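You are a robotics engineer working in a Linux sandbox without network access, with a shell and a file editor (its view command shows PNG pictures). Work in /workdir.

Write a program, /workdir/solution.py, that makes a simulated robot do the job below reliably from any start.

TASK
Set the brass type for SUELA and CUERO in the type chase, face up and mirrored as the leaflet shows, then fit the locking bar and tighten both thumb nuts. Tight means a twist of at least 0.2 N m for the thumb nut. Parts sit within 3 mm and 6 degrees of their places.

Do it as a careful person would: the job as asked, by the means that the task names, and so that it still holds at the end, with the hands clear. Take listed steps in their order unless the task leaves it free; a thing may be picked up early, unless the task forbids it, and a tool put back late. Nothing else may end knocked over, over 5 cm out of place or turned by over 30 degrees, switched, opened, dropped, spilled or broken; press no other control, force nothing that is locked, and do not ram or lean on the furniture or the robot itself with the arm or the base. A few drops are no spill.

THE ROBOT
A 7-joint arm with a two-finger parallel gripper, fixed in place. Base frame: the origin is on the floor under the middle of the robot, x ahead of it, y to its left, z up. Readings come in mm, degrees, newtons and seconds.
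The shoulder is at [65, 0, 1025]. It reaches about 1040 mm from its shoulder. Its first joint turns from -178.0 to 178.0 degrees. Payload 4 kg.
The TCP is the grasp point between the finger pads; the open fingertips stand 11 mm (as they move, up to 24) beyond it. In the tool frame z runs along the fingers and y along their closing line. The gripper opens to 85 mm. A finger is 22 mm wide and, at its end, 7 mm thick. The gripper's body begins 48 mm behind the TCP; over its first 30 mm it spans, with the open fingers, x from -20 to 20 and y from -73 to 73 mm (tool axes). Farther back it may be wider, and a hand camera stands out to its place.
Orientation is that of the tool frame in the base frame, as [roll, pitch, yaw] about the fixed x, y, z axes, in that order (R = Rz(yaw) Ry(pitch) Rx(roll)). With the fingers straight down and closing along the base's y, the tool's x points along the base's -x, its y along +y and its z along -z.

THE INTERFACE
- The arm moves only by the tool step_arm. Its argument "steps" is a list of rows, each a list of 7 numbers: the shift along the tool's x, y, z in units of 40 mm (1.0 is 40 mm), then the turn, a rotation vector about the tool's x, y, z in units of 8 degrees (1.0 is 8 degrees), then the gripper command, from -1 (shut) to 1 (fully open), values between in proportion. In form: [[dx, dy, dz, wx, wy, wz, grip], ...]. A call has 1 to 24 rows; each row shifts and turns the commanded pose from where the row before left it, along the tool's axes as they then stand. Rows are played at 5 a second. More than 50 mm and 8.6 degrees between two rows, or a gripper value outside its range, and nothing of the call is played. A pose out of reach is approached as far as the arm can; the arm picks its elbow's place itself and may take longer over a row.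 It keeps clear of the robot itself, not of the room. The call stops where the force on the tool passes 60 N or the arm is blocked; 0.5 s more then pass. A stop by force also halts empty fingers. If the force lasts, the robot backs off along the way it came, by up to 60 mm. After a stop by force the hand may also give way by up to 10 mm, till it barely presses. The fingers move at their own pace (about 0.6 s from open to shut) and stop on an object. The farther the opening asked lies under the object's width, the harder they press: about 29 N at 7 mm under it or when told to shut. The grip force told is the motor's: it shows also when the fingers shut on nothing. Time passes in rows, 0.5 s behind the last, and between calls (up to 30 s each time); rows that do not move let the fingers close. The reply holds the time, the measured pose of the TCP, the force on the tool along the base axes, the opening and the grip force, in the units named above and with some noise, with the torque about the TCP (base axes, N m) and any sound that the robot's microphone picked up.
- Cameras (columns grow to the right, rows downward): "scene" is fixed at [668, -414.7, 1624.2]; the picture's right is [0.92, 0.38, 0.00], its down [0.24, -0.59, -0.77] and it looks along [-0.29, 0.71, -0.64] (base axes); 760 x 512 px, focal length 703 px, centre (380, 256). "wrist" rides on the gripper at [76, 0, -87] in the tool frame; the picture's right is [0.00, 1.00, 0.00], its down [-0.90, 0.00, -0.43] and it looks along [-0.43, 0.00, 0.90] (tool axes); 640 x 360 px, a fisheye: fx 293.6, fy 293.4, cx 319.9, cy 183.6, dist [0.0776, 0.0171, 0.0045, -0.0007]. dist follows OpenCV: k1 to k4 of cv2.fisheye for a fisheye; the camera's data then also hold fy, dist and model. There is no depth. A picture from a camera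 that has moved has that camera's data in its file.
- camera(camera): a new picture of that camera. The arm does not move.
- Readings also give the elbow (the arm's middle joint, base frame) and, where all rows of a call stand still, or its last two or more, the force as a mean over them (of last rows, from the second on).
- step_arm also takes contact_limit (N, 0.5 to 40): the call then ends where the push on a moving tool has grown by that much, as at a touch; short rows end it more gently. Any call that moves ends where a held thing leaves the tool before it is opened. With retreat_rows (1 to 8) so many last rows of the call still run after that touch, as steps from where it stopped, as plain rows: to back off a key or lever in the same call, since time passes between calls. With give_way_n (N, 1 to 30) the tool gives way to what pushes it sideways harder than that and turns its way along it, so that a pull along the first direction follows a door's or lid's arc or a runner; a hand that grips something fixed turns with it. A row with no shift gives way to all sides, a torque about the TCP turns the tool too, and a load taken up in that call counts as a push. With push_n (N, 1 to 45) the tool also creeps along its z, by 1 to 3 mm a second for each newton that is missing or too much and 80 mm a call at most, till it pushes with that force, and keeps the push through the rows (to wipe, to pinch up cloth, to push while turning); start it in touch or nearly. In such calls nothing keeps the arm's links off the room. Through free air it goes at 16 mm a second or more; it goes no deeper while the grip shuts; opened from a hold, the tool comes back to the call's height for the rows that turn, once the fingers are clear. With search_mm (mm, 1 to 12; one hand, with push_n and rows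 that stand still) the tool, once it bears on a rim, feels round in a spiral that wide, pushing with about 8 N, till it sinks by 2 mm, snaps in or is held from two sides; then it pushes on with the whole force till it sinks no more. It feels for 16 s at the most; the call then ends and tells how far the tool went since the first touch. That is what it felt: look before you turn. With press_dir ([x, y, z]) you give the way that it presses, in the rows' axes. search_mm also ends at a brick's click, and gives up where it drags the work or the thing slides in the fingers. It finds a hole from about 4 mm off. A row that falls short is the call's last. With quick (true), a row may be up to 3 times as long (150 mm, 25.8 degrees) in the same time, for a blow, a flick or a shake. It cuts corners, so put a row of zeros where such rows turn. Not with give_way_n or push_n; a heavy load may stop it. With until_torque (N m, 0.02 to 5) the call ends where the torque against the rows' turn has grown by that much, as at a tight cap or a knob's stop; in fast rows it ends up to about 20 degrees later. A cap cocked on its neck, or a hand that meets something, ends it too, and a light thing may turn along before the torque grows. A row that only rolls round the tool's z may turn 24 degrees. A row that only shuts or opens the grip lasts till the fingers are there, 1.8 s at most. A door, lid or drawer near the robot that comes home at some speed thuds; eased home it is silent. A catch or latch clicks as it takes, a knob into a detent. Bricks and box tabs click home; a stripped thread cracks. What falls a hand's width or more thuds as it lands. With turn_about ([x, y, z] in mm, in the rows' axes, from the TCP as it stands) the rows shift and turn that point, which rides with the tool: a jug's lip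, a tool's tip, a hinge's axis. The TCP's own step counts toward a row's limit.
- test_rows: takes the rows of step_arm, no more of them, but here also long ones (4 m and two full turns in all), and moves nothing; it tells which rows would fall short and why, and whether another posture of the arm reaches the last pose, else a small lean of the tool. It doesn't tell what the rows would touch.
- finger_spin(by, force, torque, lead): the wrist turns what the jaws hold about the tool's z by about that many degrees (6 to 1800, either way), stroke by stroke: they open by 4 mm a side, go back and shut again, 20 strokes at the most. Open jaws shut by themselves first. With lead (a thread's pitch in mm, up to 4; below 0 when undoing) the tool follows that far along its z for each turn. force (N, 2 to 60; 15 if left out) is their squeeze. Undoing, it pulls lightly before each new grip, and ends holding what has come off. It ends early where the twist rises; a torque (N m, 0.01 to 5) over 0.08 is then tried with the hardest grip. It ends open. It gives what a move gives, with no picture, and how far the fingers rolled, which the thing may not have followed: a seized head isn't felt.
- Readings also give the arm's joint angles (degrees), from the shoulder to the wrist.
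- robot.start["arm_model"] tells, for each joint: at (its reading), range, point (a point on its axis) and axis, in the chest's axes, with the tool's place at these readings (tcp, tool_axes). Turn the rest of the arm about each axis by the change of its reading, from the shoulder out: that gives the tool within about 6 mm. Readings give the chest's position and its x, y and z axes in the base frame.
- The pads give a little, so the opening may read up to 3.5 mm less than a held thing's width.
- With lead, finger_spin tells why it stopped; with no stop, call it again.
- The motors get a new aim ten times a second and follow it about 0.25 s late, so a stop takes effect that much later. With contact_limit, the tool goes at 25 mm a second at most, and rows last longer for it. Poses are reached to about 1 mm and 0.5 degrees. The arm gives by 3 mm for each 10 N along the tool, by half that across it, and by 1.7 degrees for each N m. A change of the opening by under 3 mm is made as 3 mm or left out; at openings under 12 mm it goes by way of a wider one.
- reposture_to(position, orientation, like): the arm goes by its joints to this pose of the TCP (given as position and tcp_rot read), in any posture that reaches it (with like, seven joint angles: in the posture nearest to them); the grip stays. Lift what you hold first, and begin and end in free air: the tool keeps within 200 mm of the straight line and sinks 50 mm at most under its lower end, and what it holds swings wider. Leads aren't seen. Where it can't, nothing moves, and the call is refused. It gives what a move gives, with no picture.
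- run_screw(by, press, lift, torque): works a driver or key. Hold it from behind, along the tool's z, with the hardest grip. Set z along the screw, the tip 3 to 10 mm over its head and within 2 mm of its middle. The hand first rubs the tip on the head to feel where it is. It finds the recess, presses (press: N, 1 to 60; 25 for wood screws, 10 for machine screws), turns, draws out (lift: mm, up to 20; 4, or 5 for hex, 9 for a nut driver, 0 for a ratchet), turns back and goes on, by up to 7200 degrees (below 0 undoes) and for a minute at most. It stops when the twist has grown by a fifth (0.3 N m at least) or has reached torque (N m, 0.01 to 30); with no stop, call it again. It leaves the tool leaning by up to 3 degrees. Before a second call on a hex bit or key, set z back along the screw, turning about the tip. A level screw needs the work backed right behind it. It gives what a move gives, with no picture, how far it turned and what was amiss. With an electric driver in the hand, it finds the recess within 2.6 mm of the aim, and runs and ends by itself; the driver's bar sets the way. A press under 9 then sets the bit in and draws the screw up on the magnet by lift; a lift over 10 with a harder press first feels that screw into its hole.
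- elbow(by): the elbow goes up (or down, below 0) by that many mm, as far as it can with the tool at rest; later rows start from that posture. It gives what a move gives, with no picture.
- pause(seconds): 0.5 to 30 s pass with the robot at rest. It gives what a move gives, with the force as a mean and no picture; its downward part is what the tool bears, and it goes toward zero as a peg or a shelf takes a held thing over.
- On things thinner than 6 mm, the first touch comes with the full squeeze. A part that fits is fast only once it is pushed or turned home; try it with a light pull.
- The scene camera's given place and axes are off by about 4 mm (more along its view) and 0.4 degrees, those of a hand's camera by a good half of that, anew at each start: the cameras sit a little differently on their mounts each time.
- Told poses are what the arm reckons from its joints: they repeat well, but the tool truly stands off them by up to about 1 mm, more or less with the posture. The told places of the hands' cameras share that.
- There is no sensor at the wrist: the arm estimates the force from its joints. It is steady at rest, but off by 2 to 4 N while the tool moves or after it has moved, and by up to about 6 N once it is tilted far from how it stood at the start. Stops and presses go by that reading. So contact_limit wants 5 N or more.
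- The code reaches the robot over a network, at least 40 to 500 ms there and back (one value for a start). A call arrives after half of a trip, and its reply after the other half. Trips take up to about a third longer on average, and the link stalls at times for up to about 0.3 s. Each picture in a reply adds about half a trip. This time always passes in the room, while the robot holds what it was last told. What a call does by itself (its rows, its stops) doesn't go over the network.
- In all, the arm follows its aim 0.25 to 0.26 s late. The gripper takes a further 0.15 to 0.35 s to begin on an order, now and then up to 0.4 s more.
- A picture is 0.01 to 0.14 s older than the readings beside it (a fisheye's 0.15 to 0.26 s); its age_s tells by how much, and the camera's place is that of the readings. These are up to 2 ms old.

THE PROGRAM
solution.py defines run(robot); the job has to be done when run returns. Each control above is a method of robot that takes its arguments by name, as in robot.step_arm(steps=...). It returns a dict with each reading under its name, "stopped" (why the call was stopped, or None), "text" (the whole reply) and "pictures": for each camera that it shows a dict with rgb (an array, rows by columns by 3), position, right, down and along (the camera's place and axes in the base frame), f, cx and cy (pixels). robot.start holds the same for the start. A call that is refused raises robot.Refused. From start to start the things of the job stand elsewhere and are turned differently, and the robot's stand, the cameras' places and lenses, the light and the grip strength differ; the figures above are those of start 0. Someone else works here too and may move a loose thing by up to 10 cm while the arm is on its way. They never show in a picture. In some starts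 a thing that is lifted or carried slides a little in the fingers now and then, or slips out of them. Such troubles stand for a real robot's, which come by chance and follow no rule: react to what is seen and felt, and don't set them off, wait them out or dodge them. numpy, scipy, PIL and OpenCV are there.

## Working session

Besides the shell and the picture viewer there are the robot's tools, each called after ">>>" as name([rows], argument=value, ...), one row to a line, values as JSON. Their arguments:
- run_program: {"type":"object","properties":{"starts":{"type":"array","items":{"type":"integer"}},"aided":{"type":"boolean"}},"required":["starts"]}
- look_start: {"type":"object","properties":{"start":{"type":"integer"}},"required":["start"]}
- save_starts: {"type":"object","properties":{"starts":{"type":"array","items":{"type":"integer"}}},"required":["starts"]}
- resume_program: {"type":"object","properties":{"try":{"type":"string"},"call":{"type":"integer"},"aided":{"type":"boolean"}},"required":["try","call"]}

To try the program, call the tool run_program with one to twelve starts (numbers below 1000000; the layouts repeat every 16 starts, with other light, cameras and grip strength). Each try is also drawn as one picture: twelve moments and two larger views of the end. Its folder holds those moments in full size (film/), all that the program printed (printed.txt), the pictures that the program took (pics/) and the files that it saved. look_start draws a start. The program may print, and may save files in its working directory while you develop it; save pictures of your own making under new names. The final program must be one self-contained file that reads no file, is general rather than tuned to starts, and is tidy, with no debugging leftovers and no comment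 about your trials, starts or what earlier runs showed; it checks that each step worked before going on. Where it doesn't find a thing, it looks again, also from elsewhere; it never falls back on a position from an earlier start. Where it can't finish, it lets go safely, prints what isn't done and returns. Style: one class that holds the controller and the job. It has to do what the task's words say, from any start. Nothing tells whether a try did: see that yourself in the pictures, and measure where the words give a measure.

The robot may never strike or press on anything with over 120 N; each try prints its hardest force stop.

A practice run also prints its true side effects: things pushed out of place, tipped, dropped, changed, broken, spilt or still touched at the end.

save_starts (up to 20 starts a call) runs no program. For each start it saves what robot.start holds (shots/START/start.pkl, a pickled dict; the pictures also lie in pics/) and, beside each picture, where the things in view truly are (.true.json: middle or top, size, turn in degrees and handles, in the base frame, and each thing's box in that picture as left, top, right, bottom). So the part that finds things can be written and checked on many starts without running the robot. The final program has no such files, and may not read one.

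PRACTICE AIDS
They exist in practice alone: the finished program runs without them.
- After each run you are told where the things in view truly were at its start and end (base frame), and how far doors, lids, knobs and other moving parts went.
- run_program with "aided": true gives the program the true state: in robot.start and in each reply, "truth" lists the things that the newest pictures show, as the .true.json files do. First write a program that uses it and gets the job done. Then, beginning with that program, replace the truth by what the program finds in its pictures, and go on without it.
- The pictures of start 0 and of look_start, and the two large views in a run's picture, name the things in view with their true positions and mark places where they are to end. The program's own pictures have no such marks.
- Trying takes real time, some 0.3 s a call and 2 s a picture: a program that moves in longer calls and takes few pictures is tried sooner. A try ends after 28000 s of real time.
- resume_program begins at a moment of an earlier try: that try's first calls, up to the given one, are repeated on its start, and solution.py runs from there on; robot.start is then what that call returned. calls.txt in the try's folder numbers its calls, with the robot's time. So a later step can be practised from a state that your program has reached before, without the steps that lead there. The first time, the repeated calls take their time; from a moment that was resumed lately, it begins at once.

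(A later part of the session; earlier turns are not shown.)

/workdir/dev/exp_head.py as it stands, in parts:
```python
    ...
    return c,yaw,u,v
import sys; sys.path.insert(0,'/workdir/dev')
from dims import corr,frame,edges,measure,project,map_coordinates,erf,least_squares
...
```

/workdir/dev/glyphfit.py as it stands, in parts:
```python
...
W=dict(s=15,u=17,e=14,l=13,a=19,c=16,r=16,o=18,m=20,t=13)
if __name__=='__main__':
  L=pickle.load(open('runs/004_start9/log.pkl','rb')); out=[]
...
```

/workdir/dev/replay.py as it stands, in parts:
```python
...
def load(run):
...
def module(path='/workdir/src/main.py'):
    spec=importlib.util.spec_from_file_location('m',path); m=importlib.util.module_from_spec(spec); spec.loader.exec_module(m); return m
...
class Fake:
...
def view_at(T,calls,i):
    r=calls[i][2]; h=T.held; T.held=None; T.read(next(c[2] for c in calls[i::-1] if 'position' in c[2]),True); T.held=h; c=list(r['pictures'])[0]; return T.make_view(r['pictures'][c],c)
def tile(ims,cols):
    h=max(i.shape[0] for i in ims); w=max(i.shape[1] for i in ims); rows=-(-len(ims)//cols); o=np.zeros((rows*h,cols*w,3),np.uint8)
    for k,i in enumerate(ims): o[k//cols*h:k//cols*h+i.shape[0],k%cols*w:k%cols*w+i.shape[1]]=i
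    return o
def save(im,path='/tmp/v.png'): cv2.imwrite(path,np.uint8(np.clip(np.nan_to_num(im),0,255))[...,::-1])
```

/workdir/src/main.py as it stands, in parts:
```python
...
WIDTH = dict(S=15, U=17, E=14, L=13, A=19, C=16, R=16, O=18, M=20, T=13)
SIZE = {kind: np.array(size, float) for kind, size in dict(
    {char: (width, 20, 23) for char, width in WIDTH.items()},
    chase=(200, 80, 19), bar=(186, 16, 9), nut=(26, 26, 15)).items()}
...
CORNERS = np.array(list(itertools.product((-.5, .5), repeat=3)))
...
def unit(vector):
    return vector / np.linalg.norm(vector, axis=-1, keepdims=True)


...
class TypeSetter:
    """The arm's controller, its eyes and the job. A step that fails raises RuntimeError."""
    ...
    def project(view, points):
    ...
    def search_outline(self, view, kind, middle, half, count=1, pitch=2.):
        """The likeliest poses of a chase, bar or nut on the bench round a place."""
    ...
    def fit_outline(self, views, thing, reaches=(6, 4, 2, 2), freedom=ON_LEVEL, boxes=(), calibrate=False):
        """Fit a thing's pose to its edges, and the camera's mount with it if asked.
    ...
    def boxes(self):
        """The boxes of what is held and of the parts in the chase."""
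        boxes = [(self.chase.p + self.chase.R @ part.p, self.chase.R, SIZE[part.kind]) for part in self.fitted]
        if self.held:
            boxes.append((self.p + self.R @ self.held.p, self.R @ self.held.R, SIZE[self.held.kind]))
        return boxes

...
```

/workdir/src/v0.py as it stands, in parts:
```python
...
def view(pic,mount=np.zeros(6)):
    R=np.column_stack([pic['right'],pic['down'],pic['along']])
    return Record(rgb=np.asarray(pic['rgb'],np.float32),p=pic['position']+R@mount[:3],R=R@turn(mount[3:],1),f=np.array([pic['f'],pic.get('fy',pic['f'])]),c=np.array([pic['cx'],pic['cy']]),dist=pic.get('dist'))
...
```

>>> run_program(starts=[4,5,8,10], aided=true)

```text
start 4: the program ran to its end; ended at 842 s after 547 calls; force stops 0; side effects: ty spare m was pushed out of place; picture: runs/015_start4/film.png
truly, at the start (base frame, mm): letter s type middle [442.0, 223.0, 752.0], turned 2.0 degrees; letter u type middle [347.0, 553.0, 752.0], turned 85.0 degrees; letter e type middle [657.0, 307.0, 752.0], turned -78.0 degrees; letter l type middle [170.0, 534.0, 752.0], turned 36.0 degrees; letter a type middle [229.0, 544.0, 752.0], turned -3.0 degrees; letter c type middle [250.0, 403.0, 752.0], turned 147.0 degrees; letter u type middle [338.0, 308.0, 752.0], turned 153.0 degrees; letter e type middle [349.0, 254.0, 752.0], turned 40.0 degrees; letter r type middle [590.0, 241.0, 752.0], turned 70.0 degrees; letter o type middle [282.0, 615.0, 752.0], turned 140.0 degrees; locking bar middle [542.0, 310.0, 744.0], turned 66.0 degrees; thumb nut middle [403.0, 611.0, 747.0], turned -79.0 degrees; thumb nut middle [380.0, 215.0, 747.0], turned 97.0 degrees; letter t type middle [523.0, 198.0, 752.0], turned -35.0 degrees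; heel lift middle [655.0, 170.0, 744.0], turned -10.0 degrees; heel lift middle [652.0, 56.0, 744.0], turned -115.0 degrees
truly, at the end (base frame, mm): letter s type middle [464.0, 432.0, 764.0], turned 135.0 degrees; letter u type middle [540.0, 347.0, 752.0], turned 63.0 degrees; letter e type middle [476.0, 548.0, 747.0], turned -98.0 degrees; letter l type middle [308.0, 436.0, 747.0], turned -133.0 degrees; letter a type middle [406.0, 506.0, 771.0], turned -5.0 degrees; letter c type middle [438.0, 405.0, 764.0], turned -45.0 degrees; letter u type middle [453.0, 444.0, 764.0], turned -45.0 degrees; letter e type middle [540.0, 473.0, 747.0], turned 94.0 degrees; letter r type middle [297.0, 535.0, 750.0], turned 71.0 degrees; letter o type middle [463.0, 430.0, 787.0], turned 142.0 degrees; locking bar middle [516.0, 346.0, 748.0], turned 57.0 degrees; thumb nut middle [402.0, 436.0, 764.0], turned 143.0 degrees; thumb nut middle [436.0, 457.0, 765.0], turned 89.0 degrees; letter m type middle [426.0, 421.0, 766.0], turned -44.0 degrees; type chase middle [398.0, 412.0, 760.0], turned -45.0 degrees; leaflet middle [583.0, 656.0, 873.0], turned -38.0 degrees

start 5: the program ran to its end; ended at 1082 s after 623 calls; force stops 0; side effects: ty spare m tipped; ty spare m was pushed out of place; picture: runs/015_start5/film.png
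truly, at the start (base frame, mm): letter s type middle [583.0, 325.0, 752.0], turned 142.0 degrees; letter u type middle [254.0, 537.0, 752.0], turned 143.0 degrees; letter e type middle [481.0, 339.0, 752.0], turned -33.0 degrees; letter l type middle [298.0, 727.0, 752.0], turned 66.0 degrees; letter a type middle [374.0, 260.0, 752.0], turned -28.0 degrees; letter c type middle [216.0, 483.0, 752.0], turned -87.0 degrees; letter u type middle [220.0, 316.0, 752.0], turned -118.0 degrees; letter e type middle [176.0, 336.0, 752.0], turned 7.0 degrees; letter r type middle [406.0, 297.0, 752.0], turned -77.0 degrees; letter o type middle [255.0, 293.0, 752.0], turned 123.0 degrees; locking bar middle [364.0, 559.0, 744.0], turned 132.0 degrees; thumb nut middle [214.0, 649.0, 747.0], turned -92.0 degrees; thumb nut middle [513.0, 408.0, 747.0], turned -120.0 degrees; letter t type middle [453.0, 198.0, 752.0], turned -35.0 degrees; heel lift middle [584.0, 170.0, 744.0], turned -10.0 degrees; heel lift middle [582.0, 56.0, 744.0], turned -115.0 degrees
truly, at the end (base frame, mm): letter s type middle [393.0, 432.0, 764.0], turned -45.0 degrees; letter u type middle [383.0, 444.0, 764.0], turned -45.0 degrees; letter e type middle [193.0, 483.0, 752.0], turned -115.0 degrees; letter l type middle [431.0, 331.0, 752.0], turned 69.0 degrees; letter a type middle [373.0, 261.0, 752.0], turned -26.0 degrees; letter c type middle [367.0, 405.0, 764.0], turned -45.0 degrees; letter u type middle [523.0, 348.0, 748.0], turned -179.0 degrees; letter e type middle [463.0, 302.0, 747.0], turned -160.0 degrees; letter r type middle [282.0, 329.0, 748.0], turned 17.0 degrees; letter o type middle [332.0, 318.0, 752.0], turned 175.0 degrees; locking bar middle [348.0, 523.0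, 761.0], turned 100.0 degrees; thumb nut middle [333.0, 436.0, 764.0], turned 21.0 degrees; thumb nut middle [352.0, 421.0, 767.0], turned 153.0 degrees; type chase middle [327.0, 412.0, 760.0], turned -45.0 degrees; letter m type middle [252.0, 566.0, 750.0], turned -149.0 degrees; leaflet middle [565.0, 628.0, 873.0], turned -46.0 degrees
set_letter: the fingers missed S

start 8: the program ran to its end; ended at 962 s after 650 calls; force stops 0; side effects: ty spare m tipped; ty spare m was pushed out of place; picture: runs/015_start8/film.png
truly, at the start (base frame, mm): letter s type middle [660.0, 6.0, 752.0], turned -166.0 degrees; letter u type middle [432.0, 365.0, 752.0], turned 64.0 degrees; letter e type middle [565.0, 85.0, 752.0], turned -157.0 degrees; letter l type middle [414.0, 312.0, 752.0], turned 35.0 degrees; letter a type middle [608.0, 141.0, 752.0], turned 151.0 degrees; letter c type middle [577.0, 455.0, 752.0], turned -12.0 degrees; letter u type middle [678.0, 84.0, 752.0], turned 88.0 degrees; letter e type middle [567.0, 575.0, 752.0], turned -176.0 degrees; letter r type middle [576.0, 37.0, 752.0], turned 67.0 degrees; letter o type middle [464.0, 485.0, 752.0], turned 135.0 degrees; locking bar middle [696.0, 581.0, 744.0], turned 84.0 degrees; thumb nut middle [688.0, 382.0, 747.0], turned -75.0 degrees; thumb nut middle [785.0, 40.0, 747.0], turned 106.0 degrees; letter t type middle [510.0, 70.0, 752.0], turned -80.0 degrees; heel lift middle [501.0, -122.0, 744.0], turned -160.0 degrees; heel lift middle [583.0, -43.0, 744.0], turned -55.0 degrees
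truly, at the end (base frame, mm): letter s type middle [634.0, 277.0, 764.0], turned 90.0 degrees; letter u type middle [634.0, 293.0, 764.0], turned -90.0 degrees; letter e type middle [669.0, 143.0, 750.0], turned -158.0 degrees; letter l type middle [732.0, 154.0, 750.0], turned 80.0 degrees; letter a type middle [530.0, 218.0, 752.0], turned 116.0 degrees; letter c type middle [596.0, 278.0, 764.0], turned -89.0 degrees; letter u type middle [654.0, 57.0, 748.0], turned 25.0 degrees; letter e type middle [617.0, 302.0, 771.0], turned 159.0 degrees; letter r type middle [603.0, 113.0, 750.0], turned 94.0 degrees; letter o type middle [495.0, 245.0, 749.0], turned 37.0 degrees; locking bar middle [636.0, 390.0, 763.0], turned 65.0 degrees; thumb nut middle [536.0, 327.0, 755.0], turned 68.0 degrees; thumb nut middle [652.0, 326.0, 766.0], turned -54.0 degrees; type chase middle [573.0, 310.0, 760.0], turned -90.0 degrees; letter m type middle [678.0, 379.0, 750.0], turned -83.0 degrees; leaflet middle [874.0, 312.0, 873.0], turned -93.0 degrees
set_letter: U slipped out of the fingers

start 10: the program ran to its end; ended at 894 s after 609 calls; force stops 0; side effects: ty spare m tipped; ty spare m was pushed out of place; picture: runs/015_start10/film.png
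truly, at the start (base frame, mm): letter s type middle [453.0, 339.0, 752.0], turned -141.0 degrees; letter u type middle [191.0, 502.0, 752.0], turned -129.0 degrees; letter e type middle [506.0, 142.0, 752.0], turned 149.0 degrees; letter l type middle [168.0, 673.0, 752.0], turned -137.0 degrees; letter a type middle [482.0, 242.0, 752.0], turned -34.0 degrees; letter c type middle [368.0, 549.0, 752.0], turned -138.0 degrees; letter u type middle [313.0, 232.0, 752.0], turned 70.0 degrees; letter e type middle [149.0, 444.0, 752.0], turned 148.0 degrees; letter r type middle [352.0, 174.0, 752.0], turned 83.0 degrees; letter o type middle [144.0, 546.0, 752.0], turned -28.0 degrees; locking bar middle [445.0, 520.0, 744.0], turned -44.0 degrees; thumb nut middle [281.0, 628.0, 747.0], turned 163.0 degrees; thumb nut middle [250.0, 267.0, 747.0], turned 120.0 degrees; letter m type middle [240.0, 580.0, 752.0], turned -51.0 degrees
truly, at the end (base frame, mm): letter s type middle [394.0, 433.0, 764.0], turned 135.0 degrees; letter u type middle [468.0, 321.0, 748.0], turned -72.0 degrees; letter e type middle [365.0, 461.0, 766.0], turned 141.0 degrees; letter l type middle [168.0, 673.0, 752.0], turned -137.0 degrees; letter a type middle [324.0, 589.0, 752.0], turned -45.0 degrees; letter c type middle [367.0, 405.0, 764.0], turned -45.0 degrees; letter u type middle [382.0, 444.0, 764.0], turned -45.0 degrees; letter e type middle [249.0, 500.0, 752.0], turned 153.0 degrees; letter r type middle [435.0, 314.0, 748.0], turned 93.0 degrees; letter o type middle [302.0, 620.0, 752.0], turned -8.0 degrees; locking bar middle [299.0, 419.0, 764.0], turned -56.0 degrees; thumb nut middle [263.0, 428.0, 747.0], turned -39.0 degrees; thumb nut middle [378.0, 421.0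, 773.0], turned -44.0 degrees; letter m type middle [347.0, 427.0, 766.0], turned -135.0 degrees; type chase middle [327.0, 412.0, 760.0], turned -45.0 degrees; leaflet middle [599.0, 588.0, 873.0], turned -40.0 degrees
set_letter: the fingers missed C
```

```bash
cd /workdir && for s in 4 5 8 10; do echo == $s; grep -E "^DROP|^x|^lost" runs/015_start$s/log.txt | sed -e "s/'name': //; s/'size': \[[^]]*\], //; s/'centre': //" | cut -c1-170; done; head -14 runs/015_start5/log.txt | cut -c1-200; grep -n -B3 -A6 "recognise C" runs/015_start10/log.txt | head -30 | cut -c1-200
```

```text
== 4
DROP E over 8 {'letter e type', [540.0, 473.0, 747.0], 'yaw': 94.0, 'tilt': 90, 'foot_top_z': [740.0, 754.0]} [ 59. 103.  -2.]
DROP L bench 8 {'letter l type', [308.0, 436.0, 747.0], 'yaw': -133.0, 'tilt': 90, 'foot_top_z': [740.0, 753.0]} [-79. -88.  -2.]
DROP A bench 15 {'letter a type', [407.0, 506.0, 771.0], 'yaw': -7.0, 'tilt': 0, 'foot_top_z': [759.0, 782.0]} [-59.  31.  22.]
DROP U bench 15 {'letter u type', [537.0, 350.0, 752.0], 'yaw': 73.0, 'tilt': 0, 'foot_top_z': [740.0, 763.0]} [143.  14.   3.]
DROP E bench 15 {'letter e type', [476.0, 548.0, 747.0], 'yaw': -98.0, 'tilt': 90, 'foot_top_z': [740.0, 754.0]} [-39. 110.  -2.]
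DROP R bench 8 {'letter r type', [297.0, 535.0, 750.0], 'yaw': 71.0, 'tilt': 90, 'foot_top_z': [740.0, 760.0]} [-158.  -25.    1.]
DROP O over 15 {'letter o type', [463.0, 430.0, 787.0], 'yaw': 142.0, 'tilt': 0, 'foot_top_z': [775.0, 799.0]} [33. 18. 38.]
DROP nut over 15 {'thumb nut', [402.0, 436.0, 764.0], 'yaw': 143.0, 'tilt': 156, 'foot_top_z': [751.0, 777.0]} [-13. -21.  15.]
DROP M over 8 {'letter m type', [426.0, 421.0, 766.0], 'yaw': -44.0, 'tilt': 53, 'foot_top_z': [751.0, 781.0]} [ 15. -15.  17.]
DROP nut over 15 {'thumb nut', [436.0, 457.0, 765.0], 'yaw': 89.0, 'tilt': 51, 'foot_top_z': [748.0, 781.0]} [-4. 17. 16.]
DROP bar bench 8 {'locking bar', [516.0, 346.0, 748.0], 'yaw': 57.0, 'tilt': 90, 'foot_top_z': [740.0, 756.0]} [131.  -3.  -1.]
== 5
DROP E bench 8 {'letter e type', [463.0, 302.0, 747.0], 'yaw': -160.0, 'tilt': 90, 'foot_top_z': [740.0, 754.0]} [173. -23.  -2.]
DROP L bench 2 {'letter l type', [431.0, 331.0, 752.0], 'yaw': 69.0, 'tilt': 0, 'foot_top_z': [740.0, 763.0]} [130. -25.   2.]
x A A slipped out of the fingers
DROP U bench 8 {'letter u type', [523.0, 348.0, 748.0], 'yaw': -179.0, 'tilt': 90, 'foot_top_z': [740.0, 757.0]} [183.  52.  -1.]
DROP E bench 8 {'letter e type', [193.0, 483.0, 752.0], 'yaw': -115.0, 'tilt': 180, 'foot_top_z': [740.0, 763.0]} [-146.  -87.    2.]
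DROP R bench 15 {'letter r type', [282.0, 329.0, 748.0], 'yaw': 17.0, 'tilt': 90, 'foot_top_z': [740.0, 756.0]} [  25. -131.   -1.]
DROP O over 8 {'letter o type', [332.0, 318.0, 752.0], 'yaw': 175.0, 'tilt': 180, 'foot_top_z': [740.0, 763.0]} [  69. -105.    2.]
DROP nut over 2 {'thumb nut', [333.0, 435.0, 764.0], 'yaw': 18.0, 'tilt': 157, 'foot_top_z': [750.0, 778.0]} [-13. -21.  14.]
DROP M bench 15 {'letter m type', [252.0, 566.0, 750.0], 'yaw': -149.0, 'tilt': 90, 'foot_top_z': [740.0, 760.0]} [-163.   14.    0.]
DROP nut bench 15 {'thumb nut', [251.0, 417.0, 747.0], 'yaw': 168.0, 'tilt': 180, 'foot_top_z': [740.0, 755.0]} [-59. -92.  -2.]
DROP bar bench 8 {'locking bar', [472.0, 442.0, 744.0], 'yaw': 128.0, 'tilt': 0, 'foot_top_z': [740.0, 749.0]} [80. 82. -5.]
DROP nut over 8 {'thumb nut', [352.0, 421.0, 767.0], 'yaw': 153.0, 'tilt': 128, 'foot_top_z': [750.0, 784.0]} [ 11. -17.  17.]
DROP bar bench 8 {'locking bar', [348.0, 523.0, 761.0], 'yaw': 100.0, 'tilt': 16, 'foot_top_z': [740.0, 782.0]} [-65.  51.  11.]
== 8
DROP E bench 8 {'letter e type', [669.0, 143.0, 750.0], 'yaw': -158.0, 'tilt': 90, 'foot_top_z': [740.0, 760.0]} [165.  53.   1.]
DROP L bench 2 {'letter l type', [732.0, 154.0, 750.0], 'yaw': 80.0, 'tilt': 90, 'foot_top_z': [740.0, 760.0]} [154. 117.   1.]
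DROP A bench 15 {'letter a type', [530.0, 218.0, 752.0], 'yaw': 116.0, 'tilt': 0, 'foot_top_z': [740.0, 763.0]} [ 90. -86.   3.]
DROP E over 2 {'letter e type', [614.0, 303.0, 771.0], 'yaw': 169.0, 'tilt': 0, 'foot_top_z': [759.0, 782.0]} [ 6. -2. 22.]
DROP R bench 8 {'letter r type', [603.0, 113.0, 750.0], 'yaw': 94.0, 'tilt': 90, 'foot_top_z': [740.0, 760.0]} [195. -13.   1.]
DROP O over 8 {'letter o type', [495.0, 245.0, 749.0], 'yaw': 37.0, 'tilt': 90, 'foot_top_z': [740.0, 758.0]} [  63. -121.    0.]
DROP nut over 15 {'thumb nut', [749.0, 209.0, 747.0], 'yaw': -52.0, 'tilt': 180, 'foot_top_z': [740.0, 755.0]} [ 99. 133.  -2.]
DROP M bench 15 {'letter m type', [672.0, 379.0, 754.0], 'yaw': -83.0, 'tilt': 52, 'foot_top_z': [739.0, 769.0]} [-70.  57.   5.]
DROP nut bench 15 {'thumb nut', [536.0, 327.0, 755.0], 'yaw': 68.0, 'tilt': 130, 'foot_top_z': [738.0, 771.0]} [-19. -80.   6.]
DROP bar bench 2 {'locking bar', [636.0, 390.0, 763.0], 'yaw': 65.0, 'tilt': 180, 'foot_top_z': [759.0, 768.0]} [-82.  20.  14.]
DROP nut over 2 {'thumb nut', [652.0, 326.0, 766.0], 'yaw': -54.0, 'tilt': 180, 'foot_top_z': [759.0, 774.0]} [-18.  36.  17.]
== 10
DROP E bench 8 {'letter e type', [249.0, 500.0, 752.0], 'yaw': 153.0, 'tilt': 0, 'foot_top_z': [740.0, 763.0]} [-119.  -36.    3.]
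x L L is not where it was seen
DROP A bench 15 {'letter a type', [318.0, 597.0, 752.0], 'yaw': -40.0, 'tilt': 0, 'foot_top_z': [740.0, 763.0]} [-139.   81.    3.]
DROP U over 15 {'letter u type', [466.0, 322.0, 748.0], 'yaw': -69.0, 'tilt': 90, 'foot_top_z': [740.0, 757.0]} [159.  -6.  -1.]
DROP E over 8 {'letter e type', [367.0, 463.0, 766.0], 'yaw': 132.0, 'tilt': 56, 'foot_top_z': [751.0, 781.0]} [-9. 21. 17.]
DROP R bench 15 {'letter r type', [435.0, 314.0, 748.0], 'yaw': 93.0, 'tilt': 90, 'foot_top_z': [740.0, 756.0]} [144. -35.  -1.]
DROP O bench 15 {'letter o type', [302.0, 620.0, 752.0], 'yaw': -8.0, 'tilt': 0, 'foot_top_z': [740.0, 763.0]} [-167.   85.    3.]
DROP nut over 8 {'thumb nut', [284.0, 406.0, 747.0], 'yaw': 62.0, 'tilt': 0, 'foot_top_z': [740.0, 755.0]} [-29. -76.  -2.]
DROP M over 15 {'letter m type', [347.0, 426.0, 766.0], 'yaw': -123.0, 'tilt': 90, 'foot_top_z': [752.0, 780.0]} [  2. -19.  17.]
DROP nut over 8 {'thumb nut', [378.0, 421.0, 773.0], 'yaw': -44.0, 'tilt': 108, 'foot_top_z': [756.0, 791.0]} [28. -0. 24.]
DROP bar bench 2 {'locking bar', [505.0, 417.0, 744.0], 'yaw': -46.0, 'tilt': 0, 'foot_top_z': [740.0, 749.0]} [121.  87.  -5.]
DROP nut bench 15 {'thumb nut', [263.0, 428.0, 747.0], 'yaw': -39.0, 'tilt': 180, 'foot_top_z': [740.0, 755.0]} [-58. -76.  -2.]
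DROP bar over 15 {'locking bar', [298.0, 418.0, 764.0], 'yaw': -56.0, 'tilt': 176, 'foot_top_z': [754.0, 773.0]} [-27. -59.  15.]
x nut the fingers met something on their way round nut
0 t0 find_chase chase[357.06 438.97 749.5 ] y-45.0 s0.83
28 t48 calibrate chase[356.97 440.53 749.5 ] y-45.1 s0.95 level 740.0 mount [ 0.95  0.61 -1.83 -0.4  -0.09  0.09]
43 t94 survey nut1.00 nut1.00 E0.93 R0.94 S0.93 U0.94 A0.92 C0.92 T0.91 M0.93 L0.95 E0.93 U0.90 bar0.80 O0.92 L0.88 L0.79 L0.79
46 t102 recognise S[582.99 323.69 751.5 ] y141.6 s0.91 (err [-0.  -1.3 -0.5] -0)
66 t162 survey nut0.97 R0.94 S0.94 T0.93 A0.93 C0.93 nut0.89 U0.91 E0.93 M0.94 L0.94 E0.94 bar0.80 U0.90 O0.90 T0.82 L0.87 T0.80 A0.75
69 t171 recognise S[498.45 277.25 751.5 ] y-43.6 s0.92 (err [-0.6 -1.7 -0.5] 179)
72 t178 pick held [-5.14  0.   24.11] final True lean [-0. -0. -1.] open 20.0 F 29.4 J [ 39.  47.  13.  90. -13.  44. -64.]
74 t179 check_letter 0.97 7.91 0.76 TRUE slide [-0.8  0.2 -0.5] tilt 0
81 t196 check_chase True chase[356.67 440.65 749.5 ] y-45.1 s0.94
81 t196 hover  TRUE slide [-0.5 -0.1 -0.2] tilt 0
81 t196 check_letter -1.15 7.82 0.76 TRUE slide [-0.5 -0.1 -0.2] tilt 0
84 t204 lower 29.00 19.00 0 -5.50 -> True at [29.42 18.19 21.1 ] under 0.1 F [0.8, 0.1, 1.0]
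87 t208 lower 29.00 19.60 0 -5.50 -> False at [29.13 19.89 15.78] under -5.2 F [2.0, -1.7, 0.1]
93 t216 check_chase True chase[356.91 440.73 749.5 ] y-45.1 s0.94
19-87 t163 lower 11.56 19.00 0 -5.50 -> False at [11.59 18.65 15.63] under -5.4 F [0.0, 0.2, 0.1]
20-93 t170 check_chase True chase[358.02 441.11 749.3 ] y-45.1 s0.92
21-93 t170 set_letter ===== U [16.72 19.56 14.  ]
22:98 t179 recognise C[368.8  548.74 751.3 ] y-139.5 s0.83 (err [ 0.8 -0.3 -0.7] -2)
23-118 t218 survey U0.97 A0.95 C0.97 O0.96 M0.96 nut0.97 T0.95 E0.96 E0.95 R0.95 M0.76 bar0.70 nut0.72 L0.76 L0.82
24:123 t236 recognise C[322.51 593.24 751.3 ] y-139.0 s0.75 (err [ 0.5 -0.8 -0.7] -0)
25-126 t242 pick held [-4.16  0.   24.32] final True lean [-0.01 -0.   -1.  ] open 19.9 F 31.7 J [ 75.  63.  23.  55. -22.  66. -13.]
26-128 t243 check_letter 0.50 6.74 0.79 TRUE slide [ 0.2  0.5 -0.7] tilt 0
27-135 t255 check_chase True chase[358.33 441.29 749.3 ] y-45.1 s0.93
28-135 t255 hover  TRUE slide [-0.8  0.3 -0.9] tilt 1
29-135 t255 check_letter -2.11 4.14 0.89 TRUE slide [-0.8  0.3 -0.9] tilt 1
30-138 t261 lower 29.90 -19.00 0 -5.50 -> False at [ 30.29 -19.63  15.21] under -5.8 F [-1.5, -1.7, 1.2]
```

```bash
cd /workdir && cat > dev/drops.py <<'E'
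import sys; sys.path.insert(0,'/workdir/dev')
from replay import *
import copy, os
def cases(m, runs=('015_start4','015_start5','015_start8','015_start10')):
    for run in runs:
        cache=f'/tmp/{run}.pkl'
        meta=pickle.load(open(f'/workdir/runs/{run}/meta.pkl','rb'))
        if not os.path.exists(cache):
            calls=load(run); keep={i for d in meta['drops'] for i in d['views']+[d['first']]}
            for i,c in enumerate(calls):
                if i not in keep: c[2].pop('pictures',None)
            pickle.dump(calls,open(cache,'wb'))
        calls=pickle.load(open(cache,'rb'))
        for k,d in enumerate(meta['drops']):
            T=m.TypeSetter(Fake(calls)); T.mount=meta['mount']; T.level=meta['level']; T.chase=d['chase']; T.fitted=meta['fitted']; T.white=dict(meta['white'])
            d=m.Record(**d); d.name=f"{run[9:]}.{k}{d.kind}"; d.high=view_at(T,calls,d.first); d.all=calls[d.first][2]['truth']; d.views=[view_at(T,calls,i) for i in d.views]; d.c=np.array(d.truth['centre'])
            yield T,d
def crop(T,v,p,half=32,zoom=3):
    c=T.project(v,np.array(p,float)); M=np.array([[zoom,0,zoom*(half-c[0])],[0,zoom,zoom*(half-c[1])]],float)
    return np.uint8(np.clip(cv2.warpAffine(v.rgb,M,(2*half*zoom,)*2,flags=cv2.INTER_CUBIC),0,255)).copy(),M
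E
cat > /tmp/a.py <<'E'
import sys; sys.path.insert(0,'/workdir/dev')
from drops import *
m=module(); ims=[]
for T,d in cases(m):
    if d.name in '4.0E 4.7nut 4.8M 4.9nut 5.3E 5.5O 8.0E 8.1L 8.7M 8.8nut 10.3E 10.7M 10.8nut 5.10nut'.split():
        for v in d.views:
            im,_=crop(T,v,d.c,36,2); cv2.putText(im,d.name,(2,12),0,.4,(255,0,0)); ims.append(im)
save(tile(ims,8))
E
python /tmp/a.py
```

```text
(no output)
```

View /tmp/v.png

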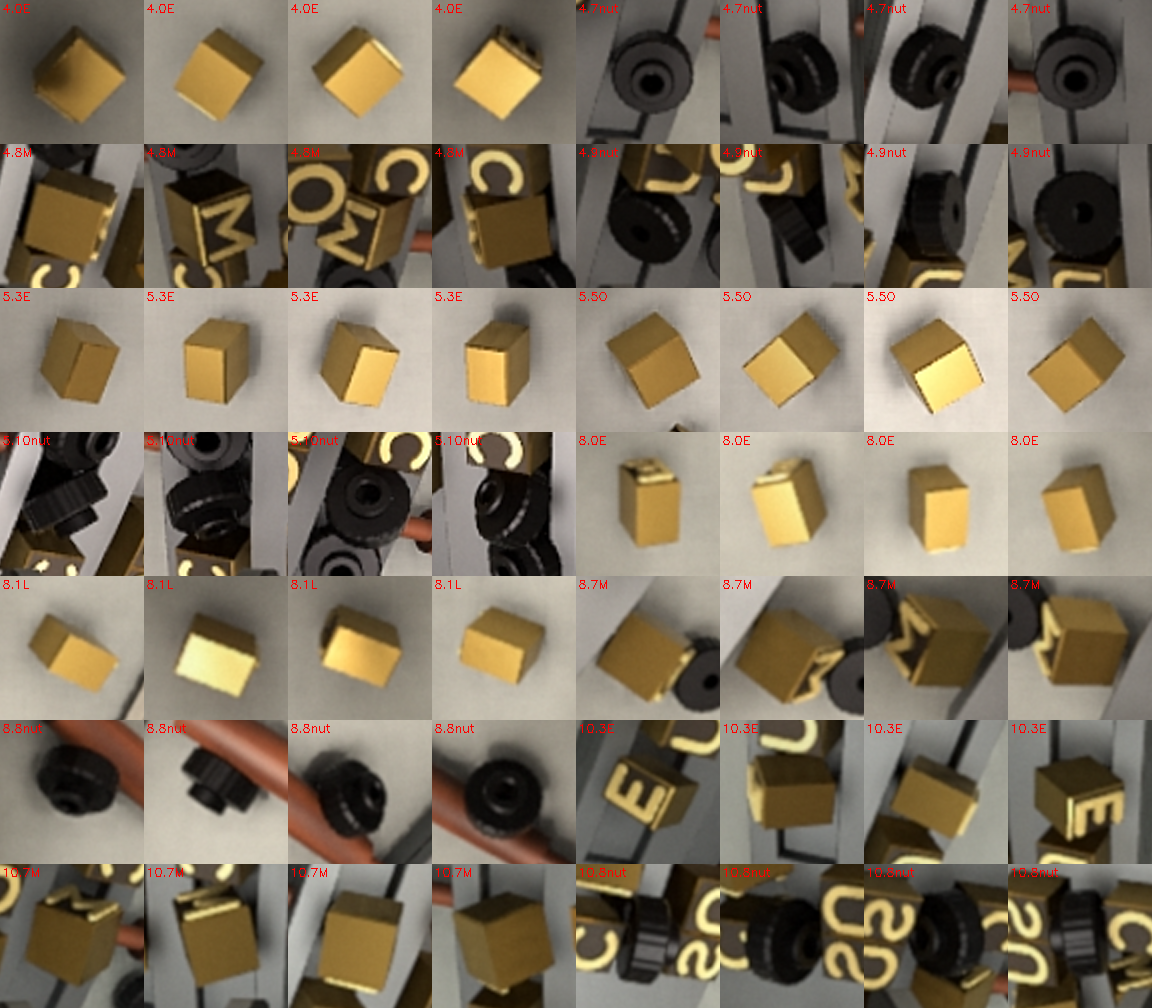

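```bash
cd /workdir && cat > /tmp/a.py <<'E'
import sys; sys.path.insert(0,'/workdir/dev')
from drops import *
m=module(); ims=[]
for T,d in cases(m):
    if d.name in '4.10bar 5.11bar 8.9bar 10.11bar'.split():
        for v in [d.high]+d.views[::2]:
            im,_=crop(T,v,d.c,150,1); im=cv2.resize(im,None,fx=1.2,fy=1.2); cv2.putText(im,d.name,(2,12),0,.4,(255,0,0)); ims.append(im[30:330])
save(tile(ims,3))
E
python /tmp/a.py
```

```text
(no output)
```

View /tmp/v.png

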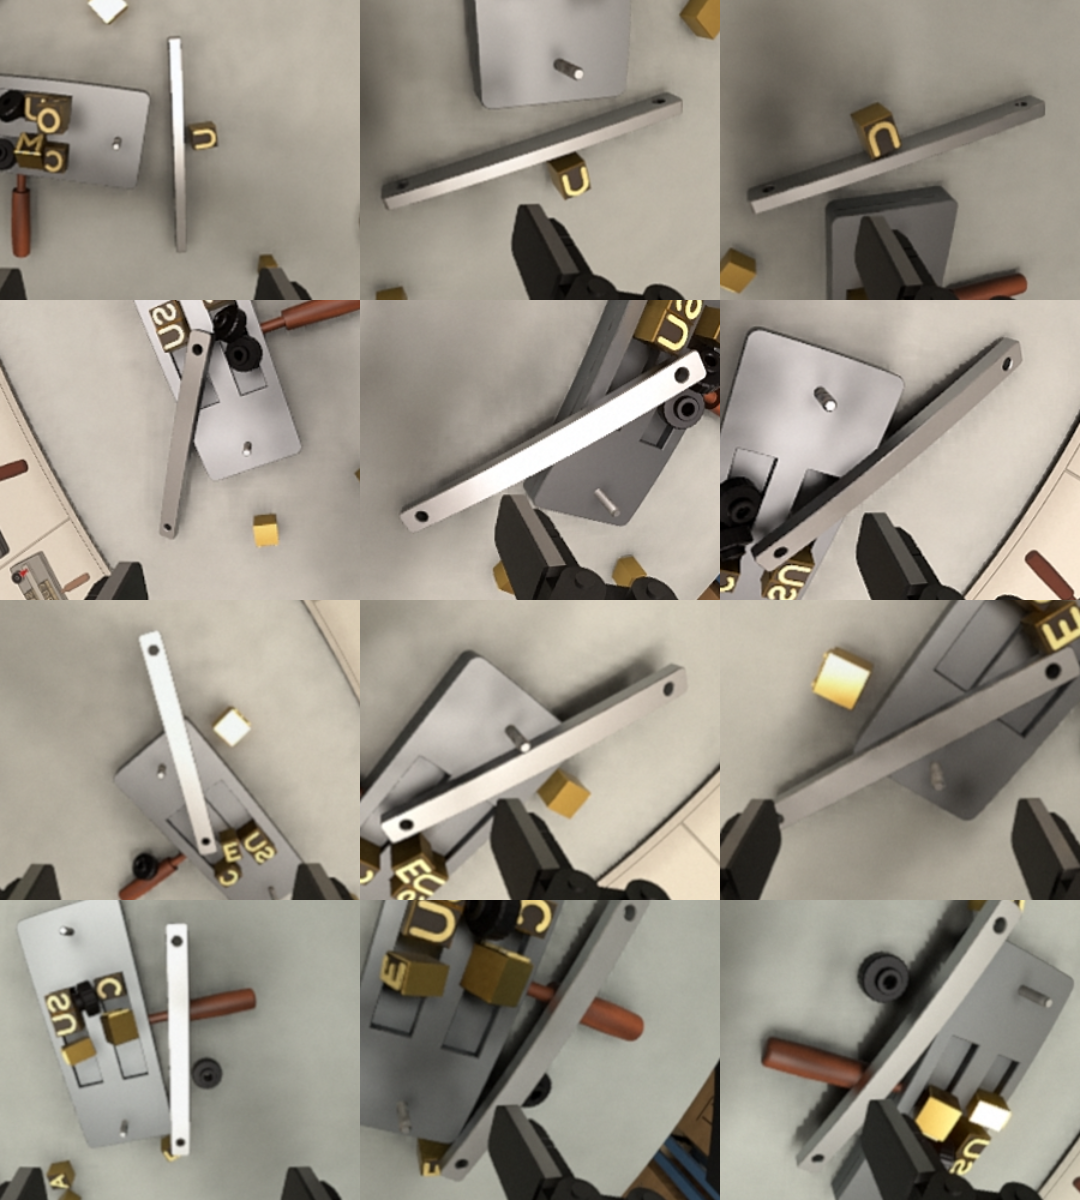

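```bash
cd /workdir && cat > dev/anneal.py <<'E'
import sys,time; sys.path.insert(0,'/workdir/dev')
from drops import *
m=module(); globals().update({k:getattr(m,k) for k in 'X Y Z SIZE WIDTH CORNERS Record turn unit lattice Rotation ndimage itertools at_height'.split()})
def prism(ring, low, high, pitch):
    rows=[]; ring=np.c_[ring,np.zeros(len(ring))]
    sides=np.roll(ring,-1,0)-ring; normals=unit(np.cross(sides,Z))
    for corner,side,normal,before in zip(ring,sides,normals,np.roll(normals,1,0)):
        for start,edge,left,right in ((corner+high*Z,side,Z,normal),(corner+low*Z,side,normal,-Z),(corner+low*Z,(high-low)*Z,before,normal)):
            count=max(1,round(np.linalg.norm(edge)/pitch))
            rows+=[(start+edge*(k+.5)/count,edge/count,left,right) for k in range(count)]
    return rows
def solid(kind):
    sq=np.array([(1,-1),(1,1),(-1,1),(-1,-1)])/2
    if kind=='nut':
        ring=lambda r,n:[(r*np.cos(a),r*np.sin(a)) for a in np.arange(n)*2*np.pi/n]
        return np.array(prism(ring(13,14),-1.5,7.5,5)+prism(ring(6.2,6),-7.5,-1.5,5))
    if kind=='bar': return np.array(prism(sq*(186,16),-4.5,4.5,8))
    return np.array(prism(sq*(WIDTH[kind],20),-11.2,11.2,4.5))
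def slopes(T,view,kind,boxes):
    logs=np.log(cv2.GaussianBlur(view.rgb,(0,0),.7)+12)
    cue=logs@np.float32({'nut':(-.33,-.33,-.33),'bar':(0,0,0)}.get(kind,(-.5,1.5,-1)))
    mask=np.ones(cue.shape,np.uint8)
    for p,R,size in boxes+view.fingers:
        cv2.fillConvexPoly(mask,cv2.convexHull(np.int32(T.project(view,p+(CORNERS*(size+2))@R.T))),0)
    o=T.outlines['chase']
    for down in (0,1):
        pts=T.chase.p+(o[:,:3]-down*o[:,6:]*Z)@T.chase.R.T; al=np.cross(o[:,3:6],Z)@T.chase.R.T*4
        cv2.polylines(mask,np.int32(np.rint(np.stack([T.project(view,pts-al),T.project(view,pts+al)],1))),False,0,3 if kind!='letter' else 1) if kind in('bar','nut') else 0
    out=[]
    for layer,scale in ((cue,.08),(logs.mean(2),.04)):
        g=np.dstack(np.gradient(layer)[::-1]); n=np.linalg.norm(g,axis=2,keepdims=True)+1e-6
        out.append(g/n*np.tanh(n/scale))
    gx,gy=out[1][...,0],out[1][...,1]; n=np.hypot(gx,gy)+1e-6
    return np.float32(np.dstack([out[0],(gx*gx-gy*gy)/n,2*gx*gy/n])*mask[...,None])
def rate(T,views,maps,S,p,R,W):
    pts,vec,left,right=(S[:,k]@R.transpose(0,2,1) for k in range(4)); pts=pts+p[:,None]
    sharp=(S[:,2]*S[:,3]).sum(1)<.3; total=0
    for v,mp in zip(views,maps):
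        a,b=T.project(v,pts-vec/2),T.project(v,pts+vec/2); d=b-a
        g=cv2.remap(mp,np.float32((a+b)/2),None,cv2.INTER_LINEAR)
        l,r=(((v.p-pts)*n).sum(-1)>0 for n in (left,right))
        flux=(g[...,0]*d[...,1]-g[...,1]*d[...,0])*(1.*l-r)
        line=-(g[...,2]*(d[...,0]**2-d[...,1]**2)+g[...,3]*2*d[...,0]*d[...,1])/(np.linalg.norm(d,axis=-1)+1e-6)
        total=total+(flux+W*line*np.where(sharp,l|r,l^r)).sum(1)*np.linalg.norm(v.p-p,axis=1)/v.focal[0]
    return total/len(views)
def search(T,views,kind,p,R,boxes,W=.3):
    rng=np.random.default_rng(0); S=solid(kind); base=[slopes(T,v,kind,boxes) for v in views]; arm=np.maximum(np.abs(S[:,0]).max(0)[[1,0,0]],np.abs(S[:,0]).max(0)[[2,2,1]])
    for blur,keep in ((6,250),(4,120),(2.5,50),(1.5,16),(.8,4)):
        maps=[cv2.GaussianBlur(b,(0,0),blur) for b in base]
        s=rate(T,views,maps,S,p,R,W); i=np.argsort(-s)[:keep]; p,R,s=p[i],R[i],s[i]
        reps=max(1,200//keep)
        for it in range(14):
            step=rng.normal(0,1,(keep*reps,6))*blur*rng.uniform(.1,.5,(keep*reps,1))*(rng.random((keep*reps,6))<.6)
            q=np.repeat(p,reps,0)+step[:,:3]; Q=np.repeat(R,reps,0)@Rotation.from_rotvec(1.5*step[:,3:]/arm).as_matrix()
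            t=rate(T,views,maps,S,q,Q,W).reshape(keep,reps); j=t.argmax(1)+np.arange(keep)*reps; t=t.max(1); b=t>s
            p[b],R[b],s[b]=q[j][b],Q[j][b],t[b]
    k=s.argmax(); return Record(kind=kind,p=p[k],R=R[k],score=s[k])
def draw(T,v,f,half=36,zoom=2):
    im,M=crop(T,v,f.p,half,zoom); S=solid(f.kind)
    for pt,vec,l,r in S@f.R.T:
        pt=pt+f.p; a,b=((v.p-pt)@l>0),((v.p-pt)@r>0)
        if a^b or (a and l@r<.3):
            e=np.c_[T.project(v,np.array([pt-vec/2,pt+vec/2])),[1,1]]@M.T; cv2.polylines(im,[np.int32(e*8)],False,(0,255,255),1,cv2.LINE_AA,3)
    return im
if __name__=='__main__':
    ims=[]; want=sys.argv[1]
    for T,d in cases(m):
        if (d.kind if d.kind in('nut','bar') else 'letter')!=want: continue
        t0=time.time(); rng=np.random.default_rng(1); N=1500
        p=d.spot+rng.normal(0,6,(N,3)); R=Rotation.random(N,random_state=1).as_matrix()
        f=search(T,d.views,d.kind,p,R,T.boxes())
        tilt=np.degrees(np.arccos(f.R[2]))
        print(d.name,'err',f.p-d.c,'tilt',d.truth['tilt'],tilt.round(),'score %.0f'%f.score,'%.1fs'%(time.time()-t0),flush=True)
        for v in d.views[::3]: im=draw(T,v,f); cv2.putText(im,d.name,(2,12),0,.4,(255,0,0)); ims.append(im)
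    save(tile(ims,8),f'/tmp/v_{want}.png')
E
(python dev/anneal.py letter > /tmp/l.txt 2>&1 &) ; python dev/anneal.py nut; sleep 45; cat /tmp/l.txt
```

```text
4.7nut err [-1.61 -0.74  1.71] tilt 156 [ 88.  79. 169.] score 80 0.9s
4.9nut err [-2.11 -0.83 -0.51] tilt 51 [136.  81.  47.] score 51 0.8s
5.6nut err [ 0.38 -1.35 -0.04] tilt 157 [ 99. 115. 153.] score 73 0.9s
5.8nut err [-0.22 -1.33  0.53] tilt 180 [ 90.  90. 180.] score 141 0.8s
5.10nut err [-18.97  14.25  -3.39] tilt 128 [107.  70. 153.] score 44 0.8s
8.6nut err [ 0.35 -1.87  0.22] tilt 180 [103.  94. 166.] score 146 0.8s
8.8nut err [ 0.31 -1.39 -0.32] tilt 130 [ 89.  42. 132.] score 117 0.8s
8.10nut err [ 0.06 -2.3   0.11] tilt 180 [ 88.  96. 174.] score 100 0.8s
10.6nut err [ 1.09 -0.37  7.22] tilt 0 [ 83.  94. 172.] score 113 0.8s
10.8nut err [-1.51 -3.66 -1.44] tilt 108 [88. 20. 70.] score 28 0.8s
10.10nut err [ 1.   -1.56 -0.17] tilt 180 [ 90.  90. 180.] score 148 0.8s
4.0E err [-1.27 -0.4   0.75] tilt 90 [ 0. 90. 90.] score 95 0.7s
4.1L err [-1.62 -0.29  0.36] tilt 90 [ 4. 89. 86.] score 97 0.6s
4.2A err [-1.55 -0.29 -0.67] tilt 0 [ 91.  88. 178.] score 74 0.7s
4.3U err [-1.37 -0.42 -0.12] tilt 0 [ 89.  90. 179.] score 79 0.7s
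4.4E err [-1.19 -1.1   0.69] tilt 90 [ 4. 89. 94.] score 92 0.6s
4.5R err [-1.06 -0.19 -0.32] tilt 90 [ 90.  89. 179.] score 90 0.7s
4.6O err [-2.12 -0.15 -1.13] tilt 0 [ 92.  92. 177.] score 39 0.7s
4.8M err [-1.02 -0.97  1.22] tilt 53 [129.  39.  93.] score 53 0.6s
5.0E err [ 0.82 -0.83  0.65] tilt 90 [ 1. 91. 90.] score 95 0.6s
5.1L err [-0.34 -1.06 -0.24] tilt 0 [90. 91.  1.] score 76 0.6s
5.2U err [ 0.41 -1.94  0.92] tilt 90 [ 2. 90. 88.] score 102 0.7s
5.3E err [ 0.21 -1.49  0.82] tilt 180 [90. 91.  1.] score 93 0.6s
5.4R err [ 0.13 -2.    0.56] tilt 90 [ 1. 90. 91.] score 102 0.7s
5.5O err [ 0.42 -1.06  0.74] tilt 180 [ 90.  90. 179.] score 105 0.6s
5.7M err [ 0.52 -1.75  0.48] tilt 90 [ 90. 177.  93.] score 110 0.6s
8.0E err [ 0.49 -0.87 -0.57] tilt 90 [ 91.  89. 179.] score 86 0.6s
8.1L err [ 0.61 -1.38 -0.13] tilt 90 [90.  1. 89.] score 85 0.6s
8.2A err [ 0.18 -1.84 -1.15] tilt 0 [91. 90.  1.] score 74 0.6s
8.3E err [ 0.94 -1.03 -0.34] tilt 0 [88. 87.  4.] score 62 0.6s
8.4R err [ 0.65 -1.66 -0.67] tilt 90 [90. 92.  2.] score 87 0.6s
8.5O err [ 0.26 -1.79 -1.13] tilt 90 [90. 90.  0.] score 91 0.7s
8.7M err [ 1.56 -2.29 -0.1 ] tilt 52 [ 90. 138.  48.] score 91 0.6s
10.0E err [ 1.24 -1.2  -0.6 ] tilt 0 [89. 90.  1.] score 76 0.6s
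10.1A err [ 1.64 -0.31 -0.78] tilt 0 [91. 90.  1.] score 72 0.6s
10.2U err [ 0.85 -0.45  0.94] tilt 90 [179.  90.  91.] score 95 0.6s
10.3E err [ 0.91 -0.73  0.7 ] tilt 56 [ 90. 142.  52.] score 71 0.6s
10.4R err [ 1.23 -1.2   0.39] tilt 90 [ 5. 89. 86.] score 95 0.6s
10.5O err [ 1.45 -0.44 -0.58] tilt 0 [ 92.  90. 178.] score 70 0.6s
10.7M err [ 0.96 -0.94  0.4 ] tilt 90 [33. 57. 90.] score 90 0.6s
```

```bash
cd /workdir && cat > /tmp/a.py <<'E'
import sys; sys.path.insert(0,'/workdir/dev')
from anneal import *
ims=[]
for T,d in cases(m):
    if d.kind!='bar': continue
    t0=time.time(); rng=np.random.default_rng(1); N=1500; v=d.high
    middle=v.p+v.R[:,2]*(T.level-v.p[2])/v.R[2,2]
    gs=T.search_outline(v,'bar',middle,380,6)
    print(d.name,[ (round(float(np.linalg.norm((g.p-d.c)[:2]))),round(T.fit_outline([v],g,(4,2,2)).score,2)) for g in gs])
    N=4000
    p=d.spot*[1,1,0]+rng.normal(0,1,(N,3))*[15,15,0]+Z*(T.level+rng.uniform(4,30,(N,1))); R=Rotation.from_euler('xyz',np.c_[rng.uniform(0,180,N),rng.normal(0,8,N),rng.uniform(0,360,N)],degrees=True).as_matrix()
    f=search(T,d.views,d.kind,p,R,T.boxes(),1)
    print(d.name,'err',f.p-d.c,'tilt',d.truth['tilt'],np.degrees(np.arccos(f.R[2])).round(),'score %.0f'%f.score,'%.1fs'%(time.time()-t0),flush=True)
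    im=draw(T,d.views[0],f,170,1); cv2.putText(im,d.name,(2,12),0,.4,(255,0,0)); ims.append(im)
save(tile([tile(ims,3),cv2.imread('/tmp/v_nut.png')[...,::-1]],1)[:680+440])
E
python /tmp/a.py
```

```text
4.10bar [(421, np.float64(0.0)), (269, np.float64(0.02)), (393, np.float64(0.0)), (190, np.float64(0.0)), (310, np.float64(0.0)), (165, np.float64(0.0))]
4.10bar err [-1.92 -0.48 -0.17] tilt 90 [90.  0. 90.] score 453 1.9s
5.9bar [(1, np.float64(0.82)), (332, np.float64(0.4)), (407, np.float64(0.48)), (315, np.float64(0.19)), (286, np.float64(0.42)), (54, np.float64(0.55))]
5.9bar err [-0.27 -0.74  0.85] tilt 0 [ 90.  90. 180.] score 387 1.9s
5.11bar [(231, np.float64(0.41)), (331, np.float64(0.0)), (209, np.float64(0.19)), (259, np.float64(0.0)), (232, np.float64(0.41)), (172, np.float64(0.14))]
5.11bar err [-0.08 -3.11  0.77] tilt 16 [100.  78.  16.] score 325 1.9s
8.9bar [(2, np.float64(0.52)), (40, np.float64(0.48)), (130, np.float64(0.0)), (144, np.float64(0.0)), (265, np.float64(0.0)), (145, np.float64(0.0))]
8.9bar err [ 0.33 -2.13  0.17] tilt 180 [ 90.  94. 176.] score 376 2.0s
10.9bar [(2, np.float64(0.75)), (374, np.float64(0.23)), (430, np.float64(0.25)), (44, np.float64(0.58)), (282, np.float64(0.14)), (261, np.float64(0.07))]
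10.9bar err [ 0.97 -0.95  0.27] tilt 0 [90. 89.  1.] score 382 1.9s
10.11bar [(2, np.float64(0.8)), (341, np.float64(0.38)), (344, np.float64(0.38)), (365, np.float64(0.0)), (298, np.float64(0.0)), (276, np.float64(0.15))]
10.11bar err [ 2.03 -1.59 -0.02] tilt 176 [ 93.  87. 176.] score 371 1.9s
```

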